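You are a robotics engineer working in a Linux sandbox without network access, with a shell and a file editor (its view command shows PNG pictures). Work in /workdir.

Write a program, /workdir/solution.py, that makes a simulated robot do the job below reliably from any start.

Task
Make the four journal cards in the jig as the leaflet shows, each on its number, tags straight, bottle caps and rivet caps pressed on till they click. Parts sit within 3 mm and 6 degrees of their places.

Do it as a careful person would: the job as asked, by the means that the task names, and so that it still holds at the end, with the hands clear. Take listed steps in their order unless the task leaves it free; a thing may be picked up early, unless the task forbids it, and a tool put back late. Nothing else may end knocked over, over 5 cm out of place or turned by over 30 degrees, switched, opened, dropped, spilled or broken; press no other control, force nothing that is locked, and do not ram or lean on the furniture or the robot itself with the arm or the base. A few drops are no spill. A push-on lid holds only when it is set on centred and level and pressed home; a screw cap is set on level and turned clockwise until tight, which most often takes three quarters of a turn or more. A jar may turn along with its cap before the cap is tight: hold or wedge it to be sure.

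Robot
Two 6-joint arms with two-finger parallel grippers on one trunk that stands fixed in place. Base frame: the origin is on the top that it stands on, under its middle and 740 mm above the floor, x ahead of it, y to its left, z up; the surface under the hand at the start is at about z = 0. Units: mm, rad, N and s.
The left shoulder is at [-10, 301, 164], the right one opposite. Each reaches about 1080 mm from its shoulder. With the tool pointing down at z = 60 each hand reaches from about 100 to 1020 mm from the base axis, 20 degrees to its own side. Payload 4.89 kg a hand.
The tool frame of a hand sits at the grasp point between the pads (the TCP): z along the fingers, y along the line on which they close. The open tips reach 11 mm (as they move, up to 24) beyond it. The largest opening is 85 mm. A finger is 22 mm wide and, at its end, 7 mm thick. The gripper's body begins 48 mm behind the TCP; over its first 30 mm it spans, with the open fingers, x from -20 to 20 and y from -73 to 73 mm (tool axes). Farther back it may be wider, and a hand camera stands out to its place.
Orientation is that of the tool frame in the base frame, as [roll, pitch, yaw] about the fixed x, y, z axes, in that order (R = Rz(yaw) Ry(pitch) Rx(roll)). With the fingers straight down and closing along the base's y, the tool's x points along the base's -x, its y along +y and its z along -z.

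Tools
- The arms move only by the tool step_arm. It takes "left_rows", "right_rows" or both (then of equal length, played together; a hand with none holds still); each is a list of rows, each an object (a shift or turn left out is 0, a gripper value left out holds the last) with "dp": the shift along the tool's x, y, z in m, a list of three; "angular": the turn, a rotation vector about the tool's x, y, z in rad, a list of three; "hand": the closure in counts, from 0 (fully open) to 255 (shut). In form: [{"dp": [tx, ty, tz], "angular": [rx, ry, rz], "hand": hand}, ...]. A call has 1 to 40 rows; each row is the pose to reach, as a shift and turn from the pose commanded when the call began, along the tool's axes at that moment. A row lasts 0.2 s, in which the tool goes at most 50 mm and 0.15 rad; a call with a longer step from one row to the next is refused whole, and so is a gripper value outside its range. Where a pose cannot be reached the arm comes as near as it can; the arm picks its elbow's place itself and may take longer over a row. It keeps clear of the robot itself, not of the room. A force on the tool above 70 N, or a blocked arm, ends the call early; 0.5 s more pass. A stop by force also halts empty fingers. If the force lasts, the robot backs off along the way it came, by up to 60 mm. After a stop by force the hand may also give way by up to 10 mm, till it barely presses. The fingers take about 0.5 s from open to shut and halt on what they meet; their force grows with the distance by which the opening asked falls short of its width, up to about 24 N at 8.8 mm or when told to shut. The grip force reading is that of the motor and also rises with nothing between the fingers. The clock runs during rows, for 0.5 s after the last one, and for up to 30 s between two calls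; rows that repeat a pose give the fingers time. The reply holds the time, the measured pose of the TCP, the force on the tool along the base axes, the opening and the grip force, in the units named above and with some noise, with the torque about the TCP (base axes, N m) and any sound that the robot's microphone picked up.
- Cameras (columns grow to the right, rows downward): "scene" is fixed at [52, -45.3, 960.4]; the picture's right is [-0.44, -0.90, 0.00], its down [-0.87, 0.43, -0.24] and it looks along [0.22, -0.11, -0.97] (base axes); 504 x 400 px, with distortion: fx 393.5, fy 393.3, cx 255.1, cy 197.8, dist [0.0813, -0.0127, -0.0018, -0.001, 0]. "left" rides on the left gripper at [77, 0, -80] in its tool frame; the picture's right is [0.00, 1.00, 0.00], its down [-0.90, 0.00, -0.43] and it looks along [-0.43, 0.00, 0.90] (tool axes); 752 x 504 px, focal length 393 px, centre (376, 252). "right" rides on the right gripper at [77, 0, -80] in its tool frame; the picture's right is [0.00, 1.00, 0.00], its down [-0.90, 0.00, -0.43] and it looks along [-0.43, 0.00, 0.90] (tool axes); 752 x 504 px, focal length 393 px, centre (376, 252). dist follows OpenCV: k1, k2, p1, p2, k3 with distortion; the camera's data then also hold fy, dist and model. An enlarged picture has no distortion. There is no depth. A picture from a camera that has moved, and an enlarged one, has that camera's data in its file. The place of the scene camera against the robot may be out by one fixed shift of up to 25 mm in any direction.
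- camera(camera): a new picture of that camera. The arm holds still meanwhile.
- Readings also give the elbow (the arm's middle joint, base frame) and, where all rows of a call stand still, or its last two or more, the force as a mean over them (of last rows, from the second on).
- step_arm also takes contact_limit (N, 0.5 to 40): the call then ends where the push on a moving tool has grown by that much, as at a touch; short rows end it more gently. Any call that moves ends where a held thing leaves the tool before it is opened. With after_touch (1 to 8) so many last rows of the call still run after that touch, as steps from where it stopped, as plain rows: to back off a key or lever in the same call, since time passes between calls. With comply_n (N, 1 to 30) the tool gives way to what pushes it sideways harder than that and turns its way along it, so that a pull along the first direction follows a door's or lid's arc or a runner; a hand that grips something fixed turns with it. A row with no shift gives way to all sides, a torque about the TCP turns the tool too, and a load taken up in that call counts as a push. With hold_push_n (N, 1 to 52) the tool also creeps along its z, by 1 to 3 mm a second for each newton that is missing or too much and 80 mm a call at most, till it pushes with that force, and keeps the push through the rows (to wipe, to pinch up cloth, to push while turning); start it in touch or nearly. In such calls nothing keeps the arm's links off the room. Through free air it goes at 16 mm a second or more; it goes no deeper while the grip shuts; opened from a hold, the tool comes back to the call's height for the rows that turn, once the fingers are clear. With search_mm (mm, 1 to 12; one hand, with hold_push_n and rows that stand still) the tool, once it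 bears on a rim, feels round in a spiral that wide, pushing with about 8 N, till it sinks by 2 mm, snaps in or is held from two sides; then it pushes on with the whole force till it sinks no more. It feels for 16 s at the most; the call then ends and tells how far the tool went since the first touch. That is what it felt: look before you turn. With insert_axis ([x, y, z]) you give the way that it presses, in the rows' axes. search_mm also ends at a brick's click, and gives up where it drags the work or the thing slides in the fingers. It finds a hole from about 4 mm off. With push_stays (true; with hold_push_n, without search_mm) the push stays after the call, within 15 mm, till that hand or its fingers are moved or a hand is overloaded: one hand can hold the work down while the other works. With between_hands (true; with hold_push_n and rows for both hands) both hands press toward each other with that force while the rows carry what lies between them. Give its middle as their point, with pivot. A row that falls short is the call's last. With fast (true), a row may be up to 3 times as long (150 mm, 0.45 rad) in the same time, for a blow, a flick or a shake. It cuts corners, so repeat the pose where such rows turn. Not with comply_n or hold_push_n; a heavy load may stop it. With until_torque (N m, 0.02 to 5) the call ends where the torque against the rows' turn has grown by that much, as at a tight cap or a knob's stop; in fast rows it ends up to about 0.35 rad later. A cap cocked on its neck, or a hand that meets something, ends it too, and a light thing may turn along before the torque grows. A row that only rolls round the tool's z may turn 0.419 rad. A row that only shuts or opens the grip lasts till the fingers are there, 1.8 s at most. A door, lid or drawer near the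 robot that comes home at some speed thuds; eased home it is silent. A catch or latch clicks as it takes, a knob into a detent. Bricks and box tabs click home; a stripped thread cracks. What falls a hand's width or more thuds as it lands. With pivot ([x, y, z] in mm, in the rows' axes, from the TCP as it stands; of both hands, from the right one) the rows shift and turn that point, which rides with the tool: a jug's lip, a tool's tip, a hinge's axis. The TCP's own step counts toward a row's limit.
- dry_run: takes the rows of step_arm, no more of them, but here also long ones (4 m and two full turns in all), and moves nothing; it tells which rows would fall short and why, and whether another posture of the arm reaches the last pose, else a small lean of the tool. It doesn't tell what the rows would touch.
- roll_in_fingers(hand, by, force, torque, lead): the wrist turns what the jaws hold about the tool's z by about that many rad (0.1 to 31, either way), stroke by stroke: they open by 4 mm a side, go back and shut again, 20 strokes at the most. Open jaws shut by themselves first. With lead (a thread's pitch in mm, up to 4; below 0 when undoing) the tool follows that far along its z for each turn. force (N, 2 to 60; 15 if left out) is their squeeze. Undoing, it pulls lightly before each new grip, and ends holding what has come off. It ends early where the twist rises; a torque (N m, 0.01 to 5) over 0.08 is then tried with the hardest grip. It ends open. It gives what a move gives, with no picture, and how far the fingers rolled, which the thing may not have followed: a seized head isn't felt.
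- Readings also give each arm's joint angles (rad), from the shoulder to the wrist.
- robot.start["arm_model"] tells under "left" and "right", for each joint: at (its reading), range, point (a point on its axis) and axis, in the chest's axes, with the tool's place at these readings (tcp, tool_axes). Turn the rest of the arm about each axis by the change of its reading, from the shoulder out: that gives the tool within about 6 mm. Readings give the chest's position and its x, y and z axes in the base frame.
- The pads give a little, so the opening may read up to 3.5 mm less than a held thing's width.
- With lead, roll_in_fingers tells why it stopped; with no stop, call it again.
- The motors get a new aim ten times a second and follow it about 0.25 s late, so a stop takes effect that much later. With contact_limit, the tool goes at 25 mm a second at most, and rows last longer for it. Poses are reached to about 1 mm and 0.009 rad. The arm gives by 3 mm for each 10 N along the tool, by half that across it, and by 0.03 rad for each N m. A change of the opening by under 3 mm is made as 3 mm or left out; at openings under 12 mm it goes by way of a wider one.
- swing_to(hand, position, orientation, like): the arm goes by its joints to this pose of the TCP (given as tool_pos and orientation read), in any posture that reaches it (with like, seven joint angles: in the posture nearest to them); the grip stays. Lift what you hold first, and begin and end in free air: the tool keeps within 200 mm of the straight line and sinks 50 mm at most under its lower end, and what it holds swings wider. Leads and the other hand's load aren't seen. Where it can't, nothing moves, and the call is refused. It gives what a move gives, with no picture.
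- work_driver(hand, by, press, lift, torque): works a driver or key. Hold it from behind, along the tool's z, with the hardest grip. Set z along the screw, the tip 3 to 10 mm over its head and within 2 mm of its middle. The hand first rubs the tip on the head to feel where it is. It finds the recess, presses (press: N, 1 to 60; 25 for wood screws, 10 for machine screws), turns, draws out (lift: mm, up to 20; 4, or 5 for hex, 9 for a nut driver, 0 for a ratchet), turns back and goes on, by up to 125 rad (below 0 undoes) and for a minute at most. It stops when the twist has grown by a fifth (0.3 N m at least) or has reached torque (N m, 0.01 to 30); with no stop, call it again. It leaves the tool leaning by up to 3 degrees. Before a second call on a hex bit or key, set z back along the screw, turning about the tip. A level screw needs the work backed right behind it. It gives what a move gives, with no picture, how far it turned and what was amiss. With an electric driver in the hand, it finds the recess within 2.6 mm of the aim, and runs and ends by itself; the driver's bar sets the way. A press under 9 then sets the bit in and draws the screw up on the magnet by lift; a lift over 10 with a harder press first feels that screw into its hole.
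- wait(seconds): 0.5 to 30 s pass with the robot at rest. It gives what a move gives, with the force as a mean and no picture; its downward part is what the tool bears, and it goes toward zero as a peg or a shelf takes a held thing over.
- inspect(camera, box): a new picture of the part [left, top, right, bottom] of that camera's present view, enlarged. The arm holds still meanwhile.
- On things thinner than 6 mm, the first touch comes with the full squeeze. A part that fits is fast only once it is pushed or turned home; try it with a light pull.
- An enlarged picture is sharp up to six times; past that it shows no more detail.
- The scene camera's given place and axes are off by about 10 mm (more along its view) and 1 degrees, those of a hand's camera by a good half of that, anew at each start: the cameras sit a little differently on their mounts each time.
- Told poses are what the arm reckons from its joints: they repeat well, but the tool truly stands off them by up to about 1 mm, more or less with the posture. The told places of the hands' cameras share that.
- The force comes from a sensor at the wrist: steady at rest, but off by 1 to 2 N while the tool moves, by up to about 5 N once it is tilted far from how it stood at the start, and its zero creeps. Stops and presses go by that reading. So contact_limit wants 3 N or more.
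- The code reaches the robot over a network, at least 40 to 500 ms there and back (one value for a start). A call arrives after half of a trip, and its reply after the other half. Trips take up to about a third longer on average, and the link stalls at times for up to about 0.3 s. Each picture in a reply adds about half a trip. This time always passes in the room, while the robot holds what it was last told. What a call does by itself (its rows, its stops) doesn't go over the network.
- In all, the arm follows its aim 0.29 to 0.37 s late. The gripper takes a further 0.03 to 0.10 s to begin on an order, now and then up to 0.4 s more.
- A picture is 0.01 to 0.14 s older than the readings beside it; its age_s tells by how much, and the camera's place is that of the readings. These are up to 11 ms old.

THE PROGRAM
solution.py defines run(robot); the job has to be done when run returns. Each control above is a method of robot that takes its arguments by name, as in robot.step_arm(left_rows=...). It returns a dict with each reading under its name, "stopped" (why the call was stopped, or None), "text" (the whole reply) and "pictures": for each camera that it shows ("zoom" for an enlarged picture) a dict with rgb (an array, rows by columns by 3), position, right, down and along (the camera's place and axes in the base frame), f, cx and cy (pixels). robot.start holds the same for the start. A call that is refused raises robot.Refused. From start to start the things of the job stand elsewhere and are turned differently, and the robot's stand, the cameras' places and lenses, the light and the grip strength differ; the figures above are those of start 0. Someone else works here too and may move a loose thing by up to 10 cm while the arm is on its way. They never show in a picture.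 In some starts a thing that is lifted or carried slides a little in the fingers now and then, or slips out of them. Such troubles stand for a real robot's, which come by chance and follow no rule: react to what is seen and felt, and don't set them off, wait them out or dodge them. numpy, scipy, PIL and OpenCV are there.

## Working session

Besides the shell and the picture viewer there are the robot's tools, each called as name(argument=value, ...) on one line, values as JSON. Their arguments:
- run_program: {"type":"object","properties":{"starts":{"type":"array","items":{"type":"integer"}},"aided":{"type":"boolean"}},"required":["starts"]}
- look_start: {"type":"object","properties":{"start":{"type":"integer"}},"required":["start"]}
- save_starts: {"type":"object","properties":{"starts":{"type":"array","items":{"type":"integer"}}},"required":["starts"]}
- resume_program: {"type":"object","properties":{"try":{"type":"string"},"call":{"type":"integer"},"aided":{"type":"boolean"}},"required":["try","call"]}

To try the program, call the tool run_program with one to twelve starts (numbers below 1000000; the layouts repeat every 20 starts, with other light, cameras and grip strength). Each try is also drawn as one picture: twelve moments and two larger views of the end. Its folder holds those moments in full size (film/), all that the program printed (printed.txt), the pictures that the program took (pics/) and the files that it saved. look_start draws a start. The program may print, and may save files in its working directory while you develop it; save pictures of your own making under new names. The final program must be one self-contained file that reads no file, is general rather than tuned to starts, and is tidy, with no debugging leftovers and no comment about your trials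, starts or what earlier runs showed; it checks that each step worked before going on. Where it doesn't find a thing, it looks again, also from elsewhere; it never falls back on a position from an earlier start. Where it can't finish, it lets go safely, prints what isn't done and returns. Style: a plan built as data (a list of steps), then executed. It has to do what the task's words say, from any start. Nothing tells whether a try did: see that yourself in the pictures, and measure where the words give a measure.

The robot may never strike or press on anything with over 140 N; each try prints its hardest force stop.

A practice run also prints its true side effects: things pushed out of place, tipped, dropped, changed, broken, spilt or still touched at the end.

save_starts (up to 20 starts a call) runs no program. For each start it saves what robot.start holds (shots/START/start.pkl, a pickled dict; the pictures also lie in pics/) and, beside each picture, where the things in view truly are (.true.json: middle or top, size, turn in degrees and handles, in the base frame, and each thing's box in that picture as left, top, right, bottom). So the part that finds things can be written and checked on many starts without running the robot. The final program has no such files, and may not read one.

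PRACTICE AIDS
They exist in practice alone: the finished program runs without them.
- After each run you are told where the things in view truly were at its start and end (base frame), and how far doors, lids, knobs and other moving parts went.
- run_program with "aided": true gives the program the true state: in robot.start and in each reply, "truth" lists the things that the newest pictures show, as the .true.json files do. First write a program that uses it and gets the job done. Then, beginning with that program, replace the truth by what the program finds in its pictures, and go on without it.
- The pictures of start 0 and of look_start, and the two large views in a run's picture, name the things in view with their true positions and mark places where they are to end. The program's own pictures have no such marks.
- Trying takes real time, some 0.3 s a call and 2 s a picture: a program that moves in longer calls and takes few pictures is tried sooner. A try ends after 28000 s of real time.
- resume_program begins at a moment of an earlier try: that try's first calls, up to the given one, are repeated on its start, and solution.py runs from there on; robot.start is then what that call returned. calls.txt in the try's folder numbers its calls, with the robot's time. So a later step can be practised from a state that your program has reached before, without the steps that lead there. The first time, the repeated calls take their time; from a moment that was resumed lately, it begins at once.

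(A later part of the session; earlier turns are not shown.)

View /workdir/tmp/m2.png

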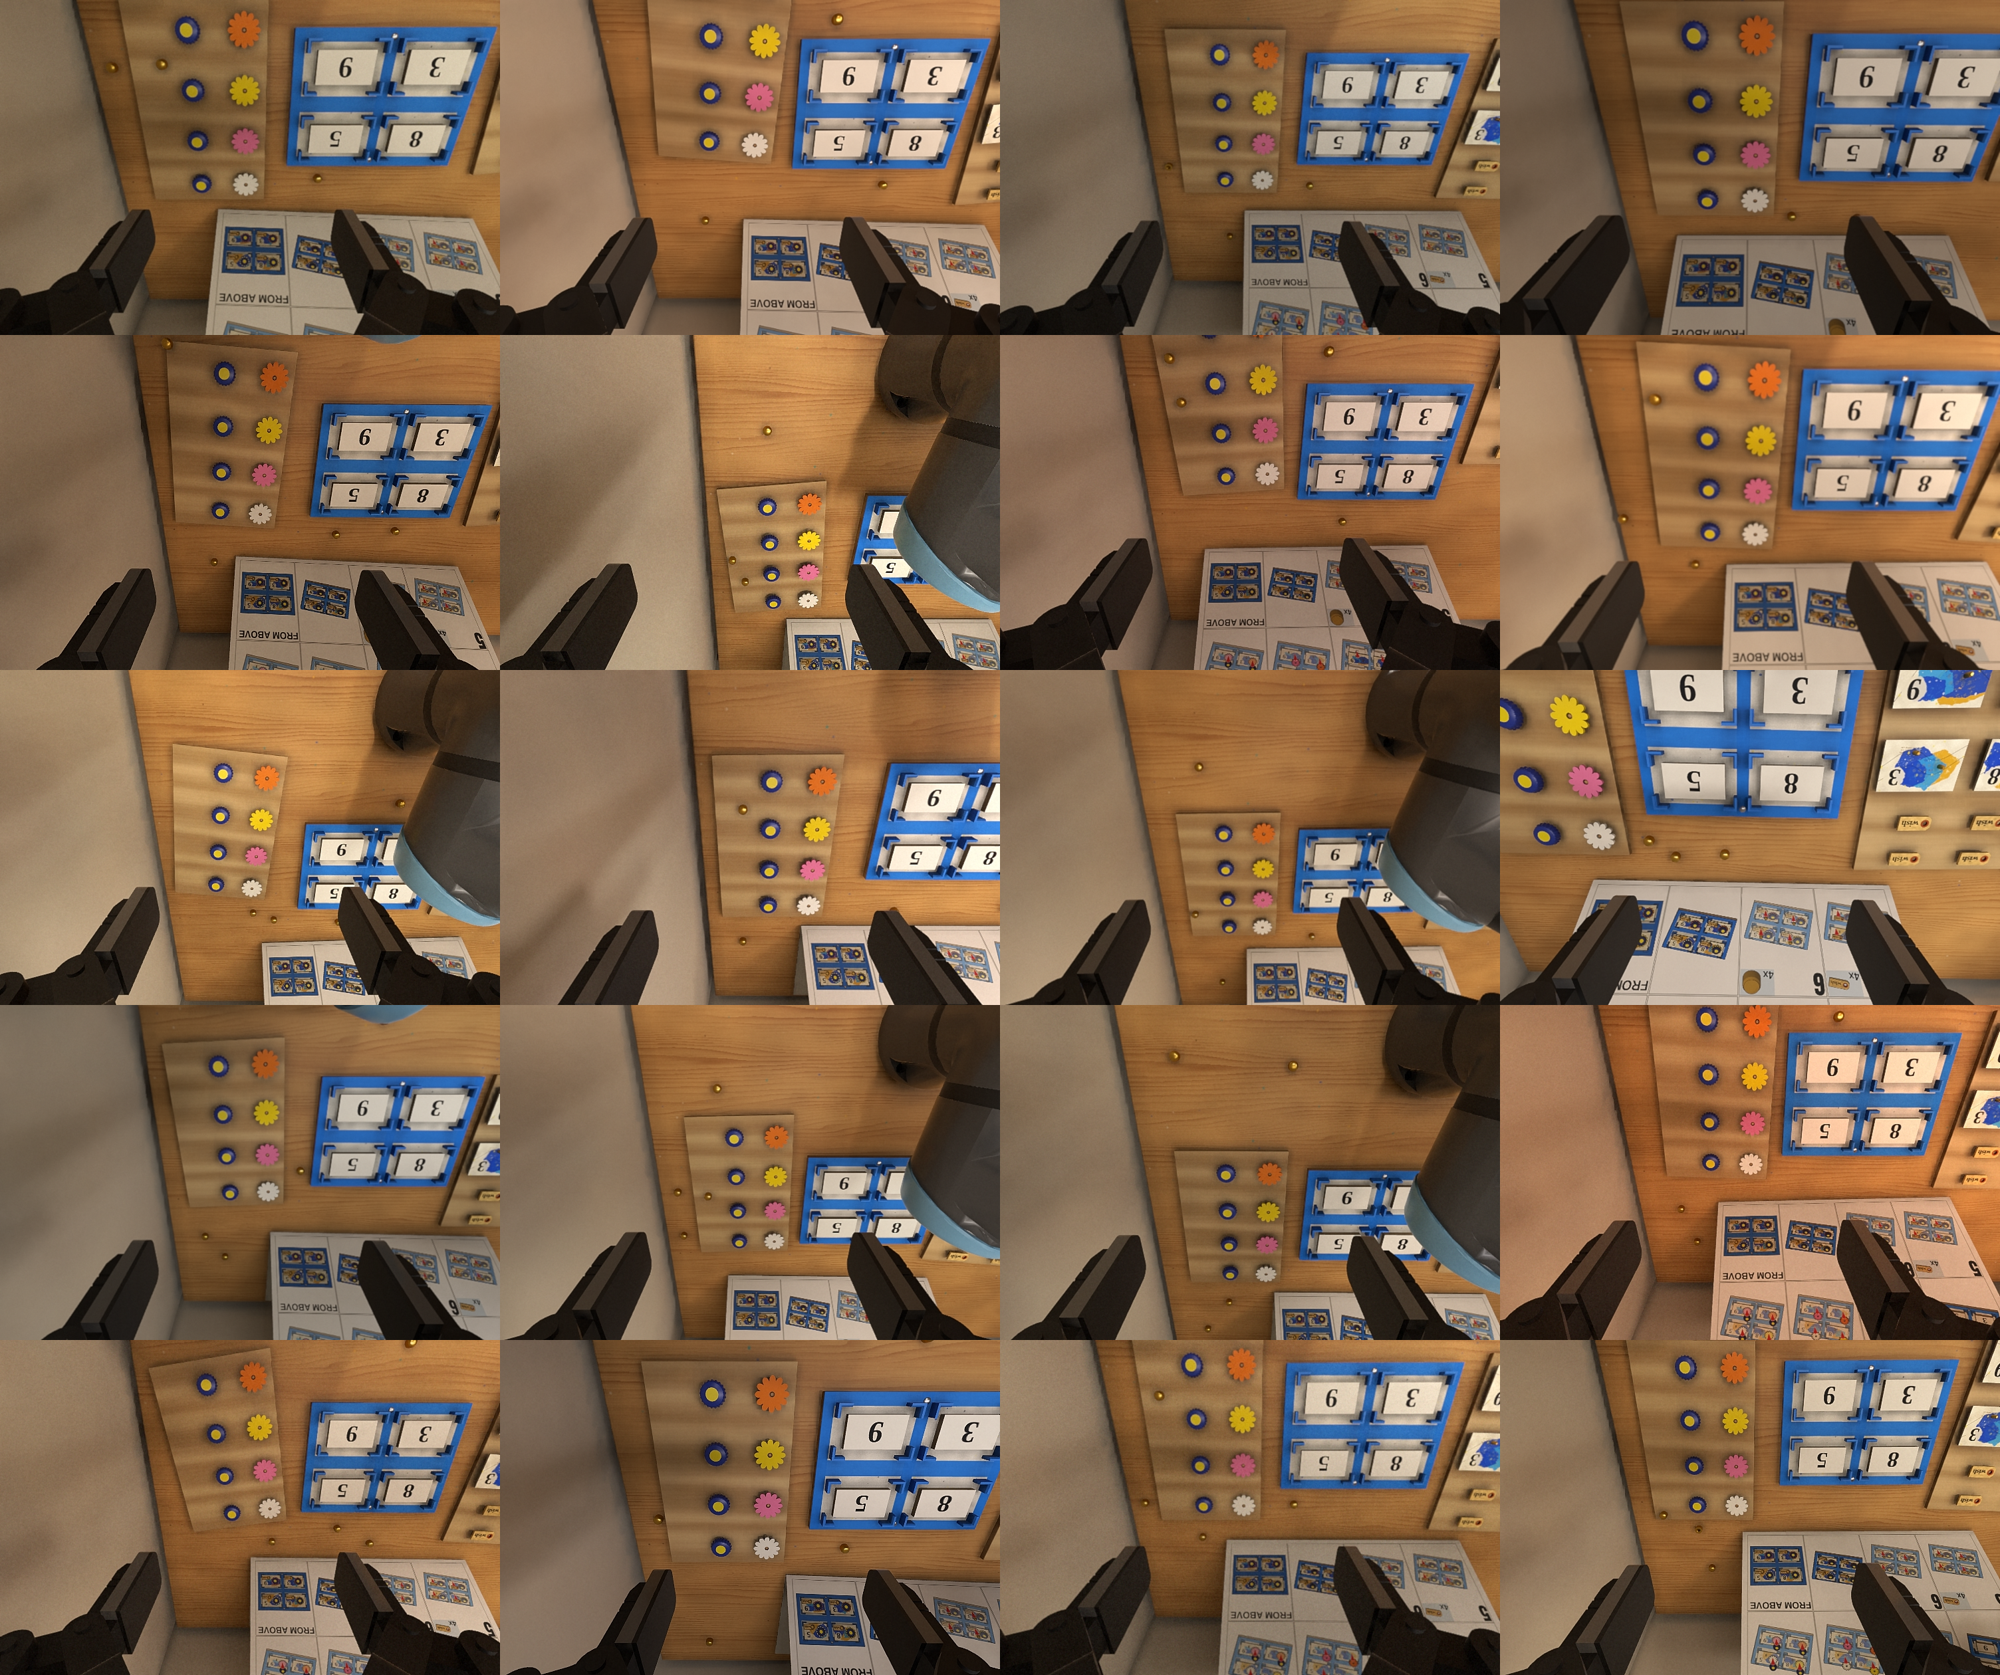

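```bash
cd /workdir; mkdir -p dev; cat > dev/base.py <<'EOF'
import numpy as np, cv2, json, pickle
from scipy.spatial.transform import Rotation as Rot
DOWN = np.diag([-1., 1., -1.])
def Rz(a): return Rot.from_euler('z', a).as_matrix()
def Ry(a): return Rot.from_euler('y', a).as_matrix()
def Rx(a): return Rot.from_euler('x', a).as_matrix()
class Arm:
    def __init__(s, robot, side):
        s.r, s.side = robot, side
        s.last = robot.start
        s.p, s.R = s.meas()
    def meas(s):
        return np.array(s.last[s.side+'_tool_pos'], float), Rot.from_euler('xyz', s.last[s.side+'_orientation']).as_matrix()
    def go(s, p=None, R=None, hand=None, step=40., hold=1, **kw):
        p = s.p if p is None else np.array(p, float); R = s.R if R is None else R
        dp = s.R.T @ (p - s.p); rv = Rot.from_matrix(s.R.T @ R).as_rotvec()
        n = int(max(1, np.ceil(np.linalg.norm(dp)/step), np.ceil(np.linalg.norm(rv)/0.13)))
        rows = [dict(dp=list(dp*k/n/1000), angular=list(rv*k/n)) for k in list(range(1, n+1))+[n]*hold]
        if hand is not None:
            for r in rows: r['hand'] = int(hand)
        s.last = s.r.step_arm(**{s.side+'_rows': rows}, **kw)
        if s.last['stopped']:
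            print('stopped', s.last['stopped']); s.p, s.R = s.meas()
        else: s.p, s.R = p, R
        return s.last
def save(name, pic):
    cv2.imwrite(name+'.png', pic['rgb'][..., ::-1])
    json.dump({k: (v.tolist() if hasattr(v, 'tolist') else v) for k, v in pic.items() if k != 'rgb'}, open(name+'.json', 'w'))
EOF
cat > dev/e1.py <<'EOF'
def run(robot):
    print([k for k in robot.start]); 
    for t in robot.start.get('truth', []): print(t)
    L, R = Arm(robot, 'left'), Arm(robot, 'right')
    r = L.go([400, 350, 300]); print(r['text']); print(list(r), list(r['pictures']))
    # leaflet
    for i, y in enumerate([-250, -60]):
        r = R.go([450, y, 260], Ry(-0.35) @ DOWN)
        r = robot.camera(camera='right'); save(f'leaf{i}', r['pictures']['right'])
        for j, box in enumerate([[120, 60, 380, 234], [370, 60, 630, 234], [150, 220, 380, 374], [370, 220, 600, 374]]):
            r = robot.inspect(camera='right', box=box); save(f'leaf{i}_{j}', r['pictures']['zoom'])
    print(r['text'])
    for t in r.get('truth', []): print(t)
    R.go([340, -160, 150], DOWN)
    r = robot.camera(camera='right'); save('jig', r['pictures']['right'])
    R.go([300, -380, 120], DOWN)
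    r = robot.camera(camera='right'); save('daisy', r['pictures']['right'])
    R.go([300, 80, 150], DOWN)
    r = robot.camera(camera='right'); save('cards', r['pictures']['right'])
    R.go([380, 100, 100], DOWN)
    r = robot.camera(camera='right'); save('tags', r['pictures']['right'])
    r = robot.camera(camera='scene')
    for t in r.get('truth', []): print(t)
EOF
cat dev/base.py dev/e1.py > solution.py
```

```text
(no output)
```

run_program(starts=[0], aided=true)

```text
start 0: the program ran to its end; ended at 18 s after 22 calls; force stops 0; side effects: none; picture: runs/003_start0/film.png
truly, at the start (base frame, mm): number eight card middle [284.0, 146.0, 23.0], turned -83.0 degrees; yellow daisy middle [316.0, -337.0, 19.0], turned -90.0 degrees; wish tag middle [353.0, 143.0, 19.0], turned -83.0 degrees; number five card middle [198.0, 136.0, 23.0], turned -83.0 degrees; white daisy middle [452.0, -337.0, 19.0], turned -90.0 degrees; wish tag middle [363.0, 54.0, 19.0], turned -83.0 degrees; number three card middle [297.0, 35.0, 23.0], turned -83.0 degrees; orange daisy middle [248.0, -337.0, 19.0], turned -90.0 degrees; wish tag middle [402.0, 149.0, 19.0], turned -83.0 degrees; number nine card middle [211.0, 25.0, 23.0], turned -83.0 degrees; pink daisy middle [384.0, -337.0, 19.0], turned -90.0 degrees; wish tag middle [413.0, 60.0, 19.0], turned -83.0 degrees; navy bottle cap middle [248.0, -403.0, 19.0], turned -90.0 degrees; brass rivet cap middle [285.0, -440.0, 14.0], turned -152.0 degrees; navy bottle cap middle [316.0, -403.0, 19.0], turned -90.0 degrees; brass rivet cap middle [290.0, -507.0, 5.0], turned -166.0 degrees
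truly, at the end (base frame, mm): number eight card middle [284.0, 146.0, 23.0], turned -83.0 degrees; yellow daisy middle [316.0, -337.0, 19.0], turned -90.0 degrees; wish tag middle [353.0, 143.0, 19.0], turned -83.0 degrees; number five card middle [198.0, 136.0, 23.0], turned -83.0 degrees; white daisy middle [452.0, -337.0, 19.0], turned -90.0 degrees; wish tag middle [363.0, 54.0, 19.0], turned -83.0 degrees; number three card middle [297.0, 35.0, 23.0], turned -83.0 degrees; orange daisy middle [248.0, -337.0, 19.0], turned -90.0 degrees; wish tag middle [402.0, 149.0, 19.0], turned -83.0 degrees; number nine card middle [211.0, 25.0, 23.0], turned -83.0 degrees; wish tag middle [413.0, 60.0, 19.0], turned -83.0 degrees; navy bottle cap middle [316.0, -403.0, 19.0], turned -90.0 degrees; brass rivet cap middle [450.0, -227.0, 5.0], turned -6.0 degrees; brass rivet cap middle [185.0, -222.0, 5.0], turned 108.0 degrees; card rest middle [296.0, 91.0, 9.0], turned -83.0 degrees; grooved side middle [418.0, 276.0, 66.0], turned -90.0 degrees
 [9.0, 19.0]}
{'name': 'navy bottle cap', 'centre': [316.0, -403.0, 19.0], 'size': [29.0, 29.0, 8.0], 'yaw': -90.0, 'tilt': 0, 'foot_top_z': [15.0, 23.0]}
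{'name': 'brass rivet cap', 'centre': [290.0, -507.0, 5.0], 'size': [13.0, 13.0, 10.0], 'yaw': -166.0, 'tilt': 0, 'foot_top_z': [0.0, 10.0]}
{'name': 'number eight card', 'centre': [284.0, 146.0, 23.0], 'size': [88.0, 56.0, 11.0], 'yaw': -83.0, 'tilt': 0, 'foot_top_z': [17.0, 28.0]}
{'name': 'yellow daisy', 'centre': [316.0, -337.0, 19.0], 'size': [38.0, 38.0, 3.0], 'yaw': -90.0, 'tilt': 0, 'foot_top_z': [17.0, 20.0]}
{'name': 'wish tag', 'centre': [353.0, 143.0, 19.0], 'size': [38.0, 18.0, 3.0], 'yaw': -83.0, 'tilt': 0, 'foot_top_z': [17.0, 20.0]}
{'name': 'number five card', 'centre': [198.0, 136.0, 23.0], 'size': [88.0, 56.0, 11.0], 'yaw': -83.0, 'tilt': 0, 'foot_top_z': [17.0, 28.0]}
{'name': 'white daisy', 'centre': [452.0, -337.0, 19.0], 'size': [38.0, 38.0, 3.0], 'yaw': -90.0, 'tilt': 0, 'foot_top_z': [17.0, 20.0]}
{'name': 'wish tag', 'centre': [363.0, 54.0, 19.0], 'size': [38.0, 18.0, 3.0], 'yaw': -83.0, 'tilt': 0, 'foot_top_z': [17.0, 20.0]}
{'name': 'number three card', 'centre': [297.0, 35.0, 23.0], 'size': [88.0, 56.0, 11.0], 'yaw': -83.0, 'tilt': 0, 'foot_top_z': [17.0, 28.0]}
{'name': 'orange daisy', 'centre': [248.0, -337.0, 19.0], 'size': [38.0, 38.0, 3.0], 'yaw': -90.0, 'tilt': 0, 'foot_top_z': [17.0, 20.0]}
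{'name': 'wish tag', 'centre': [402.0, 149.0, 19.0], 'size': [38.0, 18.0, 3.0], 'yaw': -83.0, 'tilt': 0, 'foot_top_z': [17.0, 20.0]}
{'name': 'number nine card', 'centre': [211.0, 25.0, 23.0], 'size': [88.0, 56.0, 11.0], 'yaw': -83.0, 'tilt': 0, 'foot_top_z': [17.0, 28.0]}
{'name': 'wish tag', 'centre': [413.0, 60.0, 19.0], 'size': [38.0, 18.0, 3.0], 'yaw': -83.0, 'tilt': 0, 'foot_top_z': [17.0, 20.0]}
{'name': 'navy bottle cap', 'centre': [316.0, -403.0, 19.0], 'size': [29.0, 29.0, 8.0], 'yaw': -90.0, 'tilt': 0, 'foot_top_z': [15.0, 23.0]}
{'name': 'brass rivet cap', 'centre': [450.0, -227.0, 5.0], 'size': [13.0, 13.0, 10.0], 'yaw': -6.0, 'tilt': 0, 'foot_top_z': [0.0, 10.0]}
{'name': 'brass rivet cap', 'centre': [185.0, -222.0, 5.0], 'size': [13.0, 13.0, 10.0], 'yaw': 108.0, 'tilt': 0, 'foot_top_z': [0.0, 10.0]}
{'name': 'card rest', 'centre': [296.0, 91.0, 9.0], 'size': [208.0, 270.0, 17.0], 'yaw': -83.0, 'tilt': 0, 'foot_top_z': [0.0, 17.0]}
{'name': 'grooved side', 'centre': [418.0, 276.0, 66.0], 'size': [11.0, 92.0, 113.0], 'yaw': -90.0, 'tilt': 0, 'foot_top_z': [9.0, 122.0]}
```

```bash
cd /workdir; ls -R runs/003_start0 | head -90; grep -v "^{'name" runs/003_start0/printed.txt; grep "^{'name" runs/003_start0/printed.txt | sort -u | cut -c1-200; cat runs/003_start0/calls.txt | cut -c1-200
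```

```text
runs/003_start0:
calls.txt
cards.json
cards.png
daisy.json
daisy.png
film
film.png
jig.json
jig.png
leaf0.json
leaf0.png
leaf0_0.json
leaf0_0.png
leaf0_1.json
leaf0_1.png
leaf0_2.json
leaf0_2.png
leaf0_3.json
leaf0_3.png
leaf1.json
leaf1.png
leaf1_0.json
leaf1_0.png
leaf1_1.json
leaf1_1.png
leaf1_2.json
leaf1_2.png
leaf1_3.json
leaf1_3.png
pics
printed.txt
solution.py
tags.json
tags.png

runs/003_start0/film:
00_0s.png
01_0s.png
02_5s.png
03_5s.png
04_10s.png
05_10s.png
06_16s.png
07_16s.png
08_18s.png
09_18s.png
10_18s.png
11_18s.png

runs/003_start0/pics:
000_left.json
000_left.png
000_right.json
000_right.png
000_scene.json
000_scene.png
003_right.json
003_right.png
005_zoom.json
005_zoom.png
006_zoom.json
006_zoom.png
007_zoom.json
007_zoom.png
008_zoom.json
008_zoom.png
010_right.json
010_right.png
011_zoom.json
011_zoom.png
012_zoom.json
012_zoom.png
013_zoom.json
013_zoom.png
014_zoom.json
014_zoom.png
017_right.json
017_right.png
019_right.json
019_right.png
022_right.json
022_right.png
024_right.json
024_right.png
025_scene.json
025_scene.png
['stopped', 'text', 'time_s', 'left_tool_pos', 'left_orientation', 'left_force', 'left_moment', 'left_finger_gap', 'left_finger_force', 'left_joint angles', 'left_elbow', 'right_tool_pos', 'right_orientation', 'right_force', 'right_moment', 'right_finger_gap', 'right_finger_force', 'right_joint angles', 'right_elbow', 'chest position', 'chest axes', 'truth', 'pictures', 'arm_model']
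time_s: 3.2
left_tool_pos: [400.3, 350.1, 299.5]
left_orientation: [-3.14, 0.0, -3.14]
left_force: [0.0, -0.4, -0.5]
left_moment: [0.1, -0.04, 0.01]
left_finger_gap: 85.1
left_finger_force: 0.0
left_joint angles: [-0.194, -0.415, 0.0, 2.016, 1.6, 1.569, -0.194]
left_elbow: [-107.1, 380.0, 553.0]
right_tool_pos: [337.9, -333.1, 270.7]
right_orientation: [3.14, 0.0, 3.141]
right_force: [0.0, 0.1, 0.0]
right_moment: [-0.03, 0.01, 0.0]
right_finger_gap: 85.1
right_finger_force: 0.1
right_joint angles: [-0.176, -0.581, 0.0, 2.169, 1.588, 1.569, -0.176]
right_elbow: [-169.2, -372.0, 518.9]
left joints allow a turn about the tool's z of: [2.793, -3.142]
chest position: [-0.0, 0.0, 163.9]
chest axes: [[1.0, 0.0001, 0.0], [-0.0001, 1.0, 0.0], [0.0, 0.0, 1.0]]
['stopped', 'text', 'time_s', 'left_tool_pos', 'left_orientation', 'left_force', 'left_moment', 'left_finger_gap', 'left_finger_force', 'left_joint angles', 'left_elbow', 'right_tool_pos', 'right_orientation', 'right_force', 'right_moment', 'right_finger_gap', 'right_finger_force', 'right_joint angles', 'right_elbow', "left joints allow a turn about the tool's z of", 'chest position', 'chest axes', 'truth', 'pictures'] []
3.27 times; it has an f, cx and cy of its own
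{'name': 'brass rivet cap', 'centre': [185.0, -222.0, 5.0], 'size': [13.0, 13.0, 10.0], 'yaw': 108.0, 'tilt': 0, 'foot_top_z': [0.0, 10.0]}
{'name': 'brass rivet cap', 'centre': [285.0, -440.0, 14.0], 'size': [13.0, 13.0, 10.0], 'yaw': -152.0, 'tilt': 0, 'foot_top_z': [9.0, 19.0]}
{'name': 'brass rivet cap', 'centre': [290.0, -507.0, 5.0], 'size': [13.0, 13.0, 10.0], 'yaw': -166.0, 'tilt': 0, 'foot_top_z': [0.0, 10.0]}
{'name': 'brass rivet cap', 'centre': [450.0, -227.0, 5.0], 'size': [13.0, 13.0, 10.0], 'yaw': -6.0, 'tilt': 0, 'foot_top_z': [0.0, 10.0]}
{'name': 'card rest', 'centre': [296.0, 91.0, 9.0], 'size': [208.0, 270.0, 17.0], 'yaw': -83.0, 'tilt': 0, 'foot_top_z': [0.0, 17.0]}
{'name': 'grooved side', 'centre': [418.0, 276.0, 66.0], 'size': [11.0, 92.0, 113.0], 'yaw': -90.0, 'tilt': 0, 'foot_top_z': [9.0, 122.0]}
{'name': 'navy bottle cap', 'centre': [248.0, -403.0, 19.0], 'size': [29.0, 29.0, 8.0], 'yaw': -90.0, 'tilt': 0, 'foot_top_z': [15.0, 23.0]}
{'name': 'navy bottle cap', 'centre': [316.0, -403.0, 19.0], 'size': [29.0, 29.0, 8.0], 'yaw': -90.0, 'tilt': 0, 'foot_top_z': [15.0, 23.0]}
{'name': 'number eight card', 'centre': [284.0, 146.0, 23.0], 'size': [88.0, 56.0, 11.0], 'yaw': -83.0, 'tilt': 0, 'foot_top_z': [17.0, 28.0]}
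{'name': 'number five card', 'centre': [198.0, 136.0, 23.0], 'size': [88.0, 56.0, 11.0], 'yaw': -83.0, 'tilt': 0, 'foot_top_z': [17.0, 28.0]}
{'name': 'number nine card', 'centre': [211.0, 25.0, 23.0], 'size': [88.0, 56.0, 11.0], 'yaw': -83.0, 'tilt': 0, 'foot_top_z': [17.0, 28.0]}
{'name': 'number three card', 'centre': [297.0, 35.0, 23.0], 'size': [88.0, 56.0, 11.0], 'yaw': -83.0, 'tilt': 0, 'foot_top_z': [17.0, 28.0]}
{'name': 'orange daisy', 'centre': [248.0, -337.0, 19.0], 'size': [38.0, 38.0, 3.0], 'yaw': -90.0, 'tilt': 0, 'foot_top_z': [17.0, 20.0]}
{'name': 'pink daisy', 'centre': [384.0, -337.0, 19.0], 'size': [38.0, 38.0, 3.0], 'yaw': -90.0, 'tilt': 0, 'foot_top_z': [17.0, 20.0]}
{'name': 'white daisy', 'centre': [452.0, -337.0, 19.0], 'size': [38.0, 38.0, 3.0], 'yaw': -90.0, 'tilt': 0, 'foot_top_z': [17.0, 20.0]}
{'name': 'wish tag', 'centre': [353.0, 143.0, 19.0], 'size': [38.0, 18.0, 3.0], 'yaw': -83.0, 'tilt': 0, 'foot_top_z': [17.0, 20.0]}
{'name': 'wish tag', 'centre': [363.0, 54.0, 19.0], 'size': [38.0, 18.0, 3.0], 'yaw': -83.0, 'tilt': 0, 'foot_top_z': [17.0, 20.0]}
{'name': 'wish tag', 'centre': [402.0, 149.0, 19.0], 'size': [38.0, 18.0, 3.0], 'yaw': -83.0, 'tilt': 0, 'foot_top_z': [17.0, 20.0]}
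{'name': 'wish tag', 'centre': [413.0, 60.0, 19.0], 'size': [38.0, 18.0, 3.0], 'yaw': -83.0, 'tilt': 0, 'foot_top_z': [17.0, 20.0]}
{'name': 'yellow daisy', 'centre': [316.0, -337.0, 19.0], 'size': [38.0, 38.0, 3.0], 'yaw': -90.0, 'tilt': 0, 'foot_top_z': [17.0, 20.0]}
1 3.2 s step_arm
2 5.0 s step_arm
3 5.0 s camera
4 5.2 s inspect
5 5.4 s inspect
6 5.5 s inspect
7 5.7 s inspect
8 7.7 s step_arm
9 7.8 s camera
10 8.0 s inspect
11 8.1 s inspect
12 8.3 s inspect
13 8.4 s inspect
14 10.5 s step_arm
15 10.6 s camera
16 12.8 s step_arm
17 12.9 s camera
18 16.4 s step_arm
19 16.4 s camera
20 18.1 s step_arm
21 18.2 s camera
22 18.3 s camera
```

View /workdir/runs/003_start0/film.png

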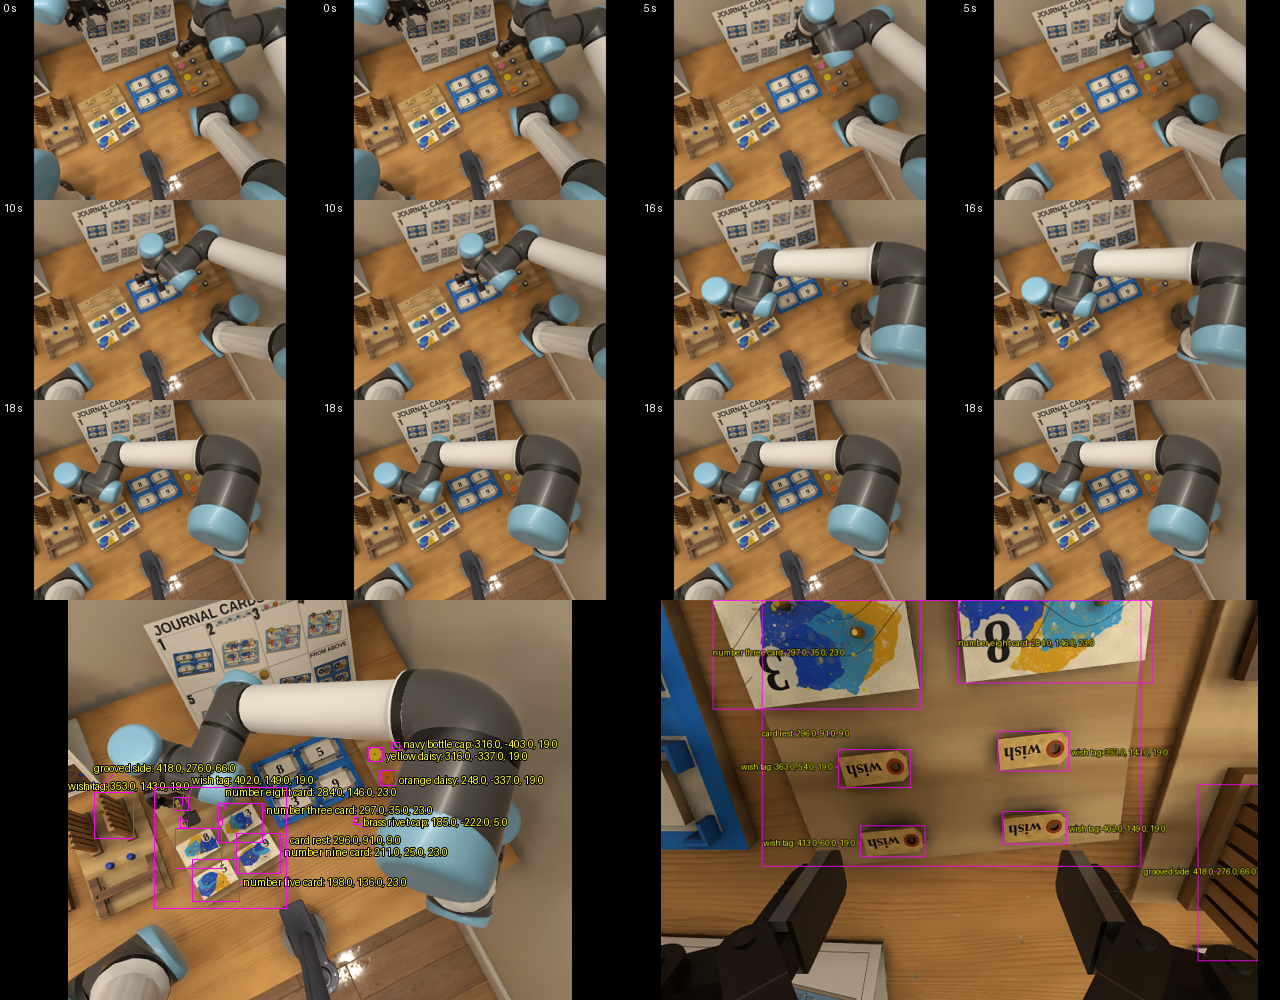

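```bash
cd /workdir; python3 -c "
import cv2,numpy as np
d='runs/003_start0/'
ims=[cv2.imread(d+n+'.png')[::-1,::-1] for n in ['leaf1','leaf0']]
print(cv2.imread(d+'leaf0_0.png').shape)
cv2.imwrite('tmp/a.png',np.hstack(ims))
ims=[cv2.resize(cv2.imread(d+n+'.png')[::-1,::-1],(752,504)) for n in ['leaf1_1','leaf1_0','leaf0_1','leaf0_0']]
cv2.imwrite('tmp/b.png',np.vstack([np.hstack(ims[:2]),np.hstack(ims[2:])]))
"
```

```text
(504, 752, 3)
```

View /workdir/tmp/a.png

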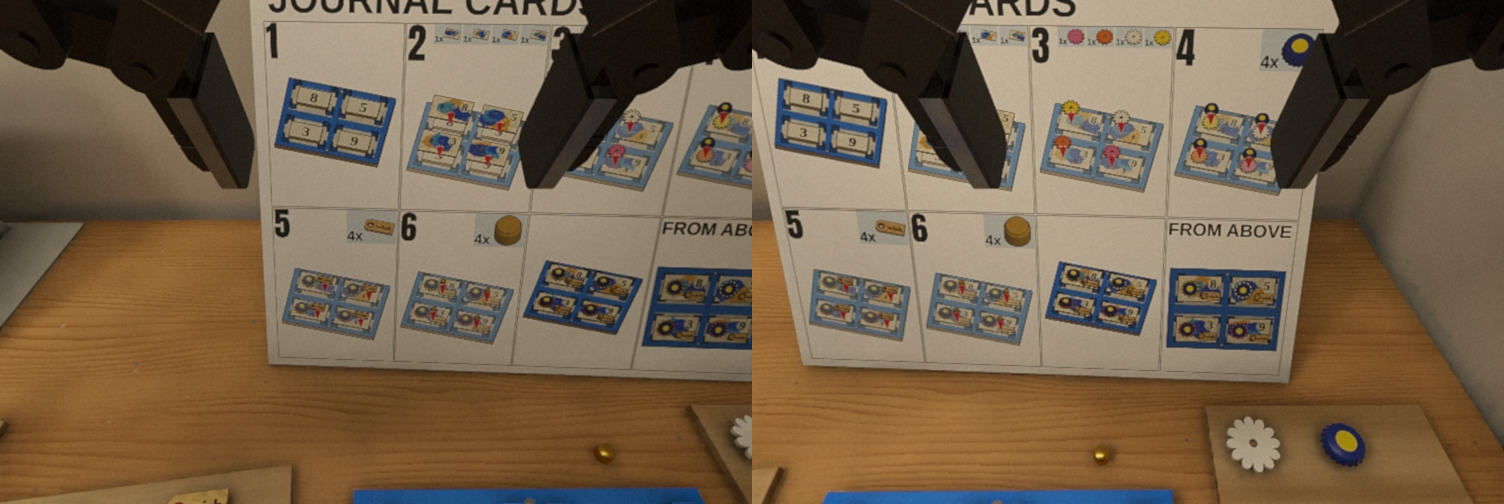

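View /workdir/tmp/b.png

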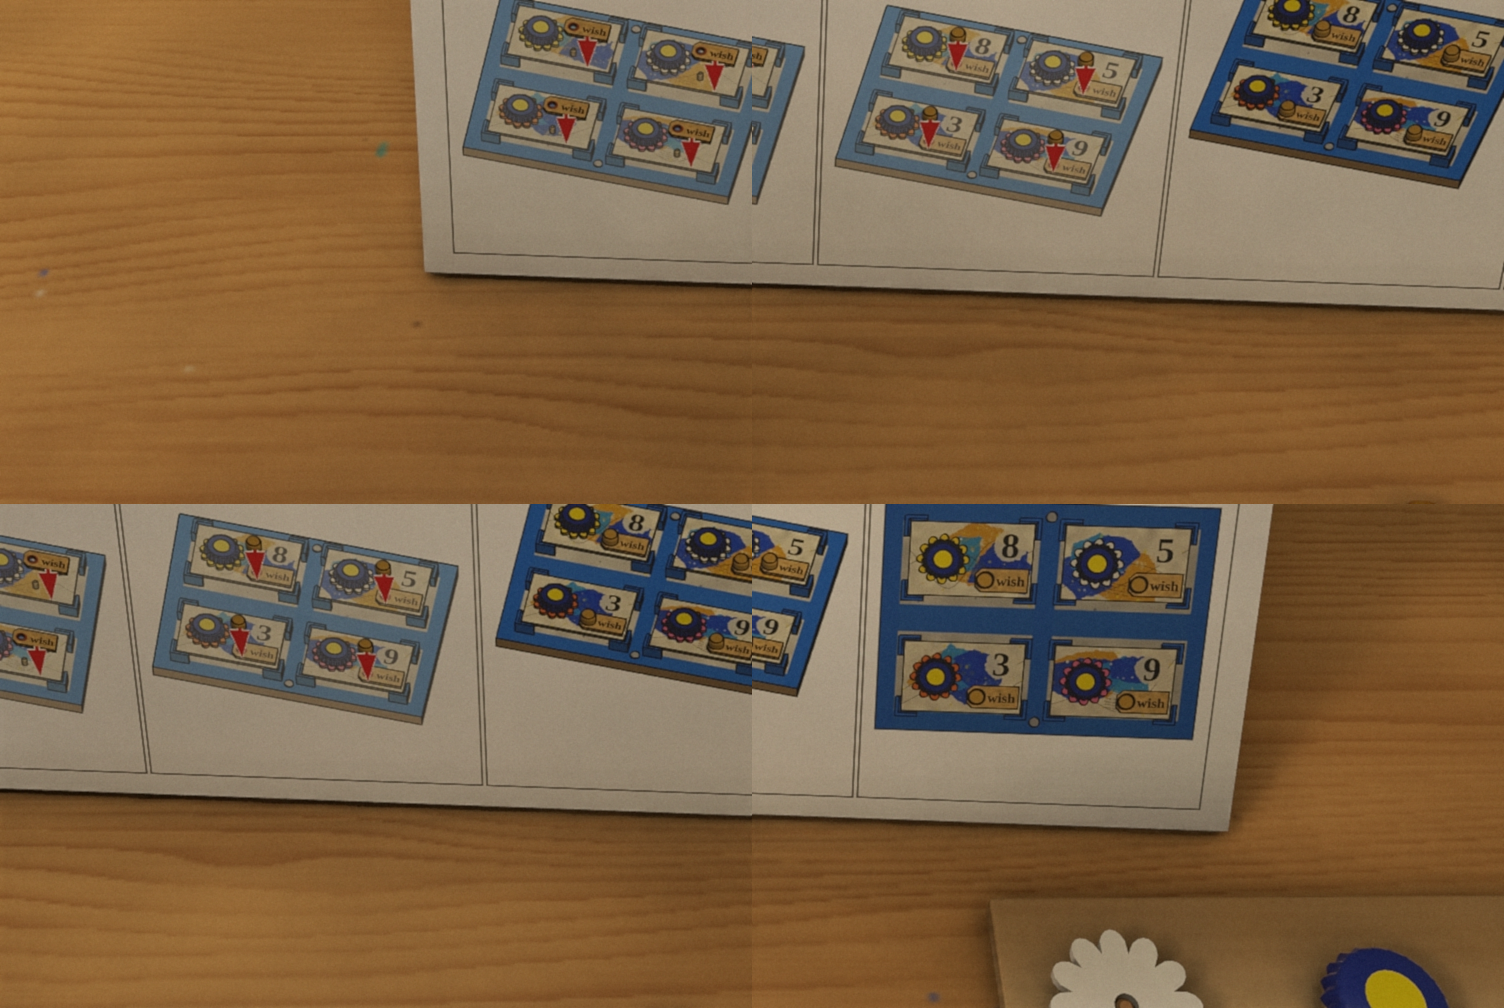

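```bash
cd /workdir; python3 -c "
import cv2,numpy as np
d='runs/003_start0/'
ims=[cv2.imread(d+n+'.png')[::-1,::-1] for n in ['jig','daisy','cards','leaf0_2']]
cv2.imwrite('tmp/b.png',np.vstack([np.hstack(ims[:2]),np.hstack(ims[2:])]))
"
```

```text
(no output)
```

View /workdir/tmp/b.png

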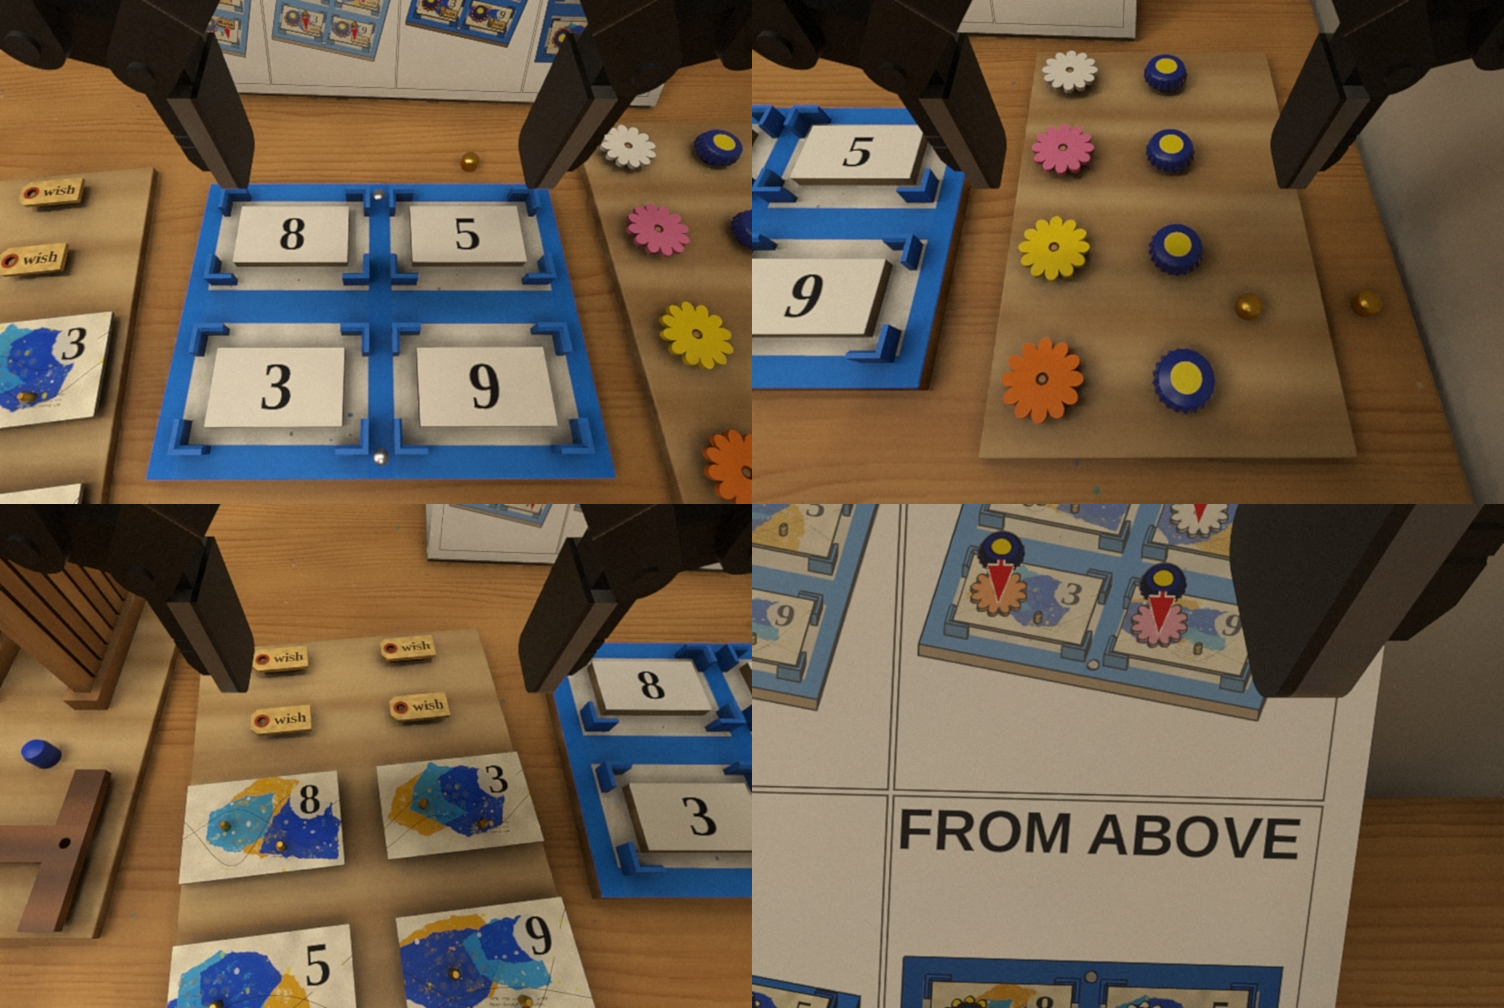

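```bash
cd /workdir; python3 -c "
import pickle,numpy as np
for i in range(20):
    d=pickle.load(open(f'shots/{i}/start.pkl','rb'))
    from scipy.spatial.transform import Rotation as Rot
    p=d['pictures']['right']; R=Rot.from_euler('xyz',d['right_orientation']).as_matrix()
    print(i,{k:v for k,v in p.items() if k in('f','cx','cy','dist','fy')},p['rgb'].shape,np.round(R.T@(p['position']-d['right_tool_pos']),1),np.round(R.T@p['along'],3), d['right_finger_gap'], d['arm_model']['right']['point'][0],d['arm_model']['left']['point'][0], d['right_joint angles'])
"
cat >> dev/base.py <<'EOF'
def proj(pic, P):
    d = np.array(P, float) - np.array(pic['position'])
    z = d @ np.array(pic['along'])
    return np.array([pic['cx'] + pic['f']*(d @ np.array(pic['right']))/z, pic['cy'] + pic['f']*(d @ np.array(pic['down']))/z])
CAM_T = np.array([77., 0, -80]); CAM_R = np.array([[0, 1, 0], [-0.9022, 0, -0.4313], [-0.4313, 0, 0.9022]]).T
def zoom(arm, P, span, name):
    p, R = arm.meas()
    C = R @ CAM_R; c = p + R @ CAM_T
    d = C.T @ (np.array(P, float) - c)
    u, v = 376 + 393.3*d[0]/d[2], 252 + 393.3*d[1]/d[2]
    w = max(63, 393.3*span/d[2]/2); h = w*504/752
    u = np.clip(u, w, 752-w); v = np.clip(v, h, 504-h)
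    r = arm.r.inspect(camera=arm.side, box=[int(u-w), int(v-h), int(u+w), int(v+h)])
    save(name, r['pictures']['zoom'])
    return r
def aim(P, dist, elev, az=0., off=0.):
    """tool pose so that the camera is dist from P at elevation elev (deg), P off deg below the picture's centre"""
    e = np.radians(elev)
    R = Rz(np.radians(az)) @ Ry(-(np.pi/2 - e - np.radians(25.55+off))) @ DOWN
    c = np.array(P, float) + dist*Rz(np.radians(az)) @ np.array([-np.cos(e), 0, np.sin(e)])
    return c - R @ CAM_T, R
EOF
cat > dev/e2.py <<'EOF'
def run(robot):
    L, R = Arm(robot, 'left'), Arm(robot, 'right')
    L.go([400, 350, 300])
    def shot(name, P, dist, elev, az=0, off=0, span=60):
        p, Rm = aim(P, dist, elev, az, off)
        R.go([R.p[0], R.p[1], max(R.p[2], 150)]); R.go([p[0], p[1], max(p[2], 150)], Rm); R.go(p, Rm, hold=2)
        print(name, p.round(), R.meas()[0])
        zoom(R, P, span, name)
    shot('daisy_side', [316, -370, 18], 300, 15, -90+30, 22, 120)
    zoom(R, [316, -337, 18], 50, 'daisy_side1'); zoom(R, [316, -403, 18], 50, 'cap_side1'); zoom(R, [285, -440, 14], 50, 'rivet_side1')
    shot('daisy_top', [316, -337, 20], 150, 90, 0, -25, 60)
    shot('cap_top', [316, -403, 20], 150, 90, 0, -25, 60)
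    shot('rivet_top', [290, -507, 5], 150, 90, 0, -25, 60)
    shot('jig_top', [330, -160, 20], 300, 90, 0, -12, 280)
    zoom(R, [290, -210, 15], 130, 'jig_top1')
    shot('jig_side', [330, -160, 15], 330, 15, 70, 22, 200)
    zoom(R, [290, -250, 15], 60, 'jig_side1')
    shot('card_top', [297, 35, 20], 170, 90, 0, -20, 110)
    shot('tag_top', [363, 54, 20], 150, 90, 0, -25, 60)
    shot('card_side', [211, 25, 20], 260, 15, 90, 22, 90)
    zoom(R, [211, 40, 22], 40, 'card_side1')
    shot('tag_side', [413, 60, 18], 260, 15, 90, 22, 50)
EOF
cat dev/base.py dev/e2.py > solution.py
```

```text
0 {'f': 393.3, 'cx': 376.0, 'cy': 252.0} (504, 752, 3) [ 77.    0.1 -79.6] [-0.431 -0.003  0.902] 85.1 [60.0, -420.0, 0.0] [60.0, 420.0, 0.0] [-0.176, -0.583, 0.0, 2.169, 1.587, 1.569, -0.176]
1 {'f': 393.3, 'cx': 376.0, 'cy': 252.0} (504, 752, 3) [ 76.7  -0.6 -79.8] [-0.43   0.001  0.903] 85.3 [60.0, -420.0, 0.0] [60.0, 420.0, 0.0] [-0.222, -0.62, 0.0, 2.133, 1.515, 1.571, -0.222]
2 {'f': 393.3, 'cx': 376.0, 'cy': 252.0} (504, 752, 3) [ 77.    0.1 -79.7] [-0.429  0.     0.903] 85.1 [60.0, -420.0, 0.0] [60.0, 420.0, 0.0] [-0.307, -0.667, 0.0, 2.025, 1.36, 1.573, -0.307]
3 {'f': 393.3, 'cx': 376.0, 'cy': 252.0} (504, 752, 3) [ 76.8   0.1 -80.1] [-0.431  0.001  0.902] 85.1 [60.0, -420.0, 0.0] [60.0, 420.0, 0.0] [-0.251, -0.646, 0.0, 2.224, 1.58, 1.571, -0.251]
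4 {'f': 393.3, 'cx': 376.0, 'cy': 252.0} (504, 752, 3) [ 76.6   0.1 -79.9] [-0.429  0.     0.904] 85.2 [60.0, -420.0, 0.0] [60.0, 420.0, 0.0] [-0.426, -0.747, 0.0, 2.075, 1.326, 1.571, -0.417]
5 {'f': 393.3, 'cx': 376.0, 'cy': 252.0} (504, 752, 3) [ 76.8   0.2 -79.7] [-0.43  -0.001  0.903] 85.2 [60.0, -420.0, 0.0] [60.0, 420.0, 0.0] [-1.756, -0.665, 0.0, 2.08, 1.415, 1.571, -1.756]
6 {'f': 393.3, 'cx': 376.0, 'cy': 252.0} (504, 752, 3) [ 77.5  -0.3 -79.2] [-0.431  0.001  0.902] 85.1 [60.0, -420.0, 0.0] [60.0, 420.0, 0.0] [-0.321, -0.679, 0.0, 2.049, 1.372, 1.571, -0.321]
7 {'f': 393.3, 'cx': 376.0, 'cy': 252.0} (504, 752, 3) [ 76.8  -0.  -79.7] [-0.43   0.001  0.903] 85.0 [60.0, -420.0, 0.0] [60.0, 420.0, 0.0] [-0.211, -0.614, 0.0, 2.178, 1.566, 1.573, -0.211]
8 {'f': 393.3, 'cx': 376.0, 'cy': 252.0} (504, 752, 3) [ 77.1  -0.2 -79.9] [-0.43   0.001  0.903] 85.3 [60.0, -420.0, 0.0] [60.0, 420.0, 0.0] [-1.723, -0.641, 0.0, 2.047, 1.408, 1.573, -1.724]
9 {'f': 393.3, 'cx': 376.0, 'cy': 252.0} (504, 752, 3) [ 77.    0.1 -80.1] [-0.43  -0.     0.903] 85.1 [60.0, -420.0, 0.0] [60.0, 420.0, 0.0] [-1.302, -0.522, 0.0, 2.091, 1.567, 1.569, -1.302]
10 {'f': 393.3, 'cx': 376.0, 'cy': 252.0} (504, 752, 3) [ 76.9  -0.3 -79.7] [-0.431  0.002  0.902] 85.3 [60.0, -420.0, 0.0] [60.0, 420.0, 0.0] [-1.768, -0.667, 0.0, 2.047, 1.379, 1.571, -1.768]
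11 {'f': 393.3, 'cx': 376.0, 'cy': 252.0} (504, 752, 3) [ 76.7   0.1 -79.9] [-0.428  0.     0.904] 85.1 [60.0, -420.0, 0.0] [60.0, 420.0, 0.0] [-0.525, -0.466, 0.0, 2.189, 1.723, 1.571, -0.527]
12 {'f': 393.3, 'cx': 376.0, 'cy': 252.0} (504, 752, 3) [ 77.    0.2 -79.8] [-0.43   0.001  0.903] 85.0 [60.0, -420.0, 0.0] [60.0, 420.0, 0.0] [-0.435, -0.747, 0.0, 2.039, 1.295, 1.571, -0.435]
13 {'f': 393.3, 'cx': 376.0, 'cy': 252.0} (504, 752, 3) [ 76.6   0.1 -79.6] [-0.43  -0.     0.903] 85.1 [60.0, -420.0, 0.0] [60.0, 420.0, 0.0] [-1.703, -0.62, 0.0, 2.018, 1.396, 1.571, -1.705]
14 {'f': 393.3, 'cx': 376.0, 'cy': 252.0} (504, 752, 3) [ 76.9  -0.2 -79.9] [-0.43   0.001  0.903] 85.0 [60.0, -420.0, 0.0] [60.0, 420.0, 0.0] [-1.745, -0.661, 0.0, 2.115, 1.452, 1.571, -1.745]
15 {'f': 393.3, 'cx': 376.0, 'cy': 252.0} (504, 752, 3) [ 77.1   0.1 -80.1] [-0.431  0.001  0.902] 85.1 [60.0, -420.0, 0.0] [60.0, 420.0, 0.0] [-0.188, -0.581, 0.0, 2.002, 1.424, 1.571, -0.188]
16 {'f': 393.3, 'cx': 376.0, 'cy': 252.0} (504, 752, 3) [ 77.   -0.1 -79.6] [-0.43   0.001  0.903] 85.0 [60.0, -420.0, 0.0] [60.0, 420.0, 0.0] [-0.374, -0.714, 0.0, 2.053, 1.342, 1.569, -0.374]
17 {'f': 393.3, 'cx': 376.0, 'cy': 252.0} (504, 752, 3) [ 76.8   0.2 -79.8] [-0.432  0.002  0.902] 85.2 [60.0, -420.0, 0.0] [60.0, 420.0, 0.0] [-0.271, -0.663, 0.0, 2.238, 1.576, 1.571, -0.272]
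18 {'f': 393.3, 'cx': 376.0, 'cy': 252.0} (504, 752, 3) [ 77.1  -0.3 -79.9] [-0.429  0.001  0.903] 85.3 [60.0, -420.0, 0.0] [60.0, 420.0, 0.0] [-0.154, -0.557, 0.0, 2.021, 1.468, 1.571, -0.154]
19 {'f': 393.3, 'cx': 376.0, 'cy': 252.0} (504, 752, 3) [ 76.7   0.  -79.9] [-0.431  0.001  0.902] 85.3 [60.0, -420.0, 0.0] [60.0, 420.0, 0.0] [-0.141, -0.541, 0.0, 1.972, 1.433, 1.571, -0.141]
```

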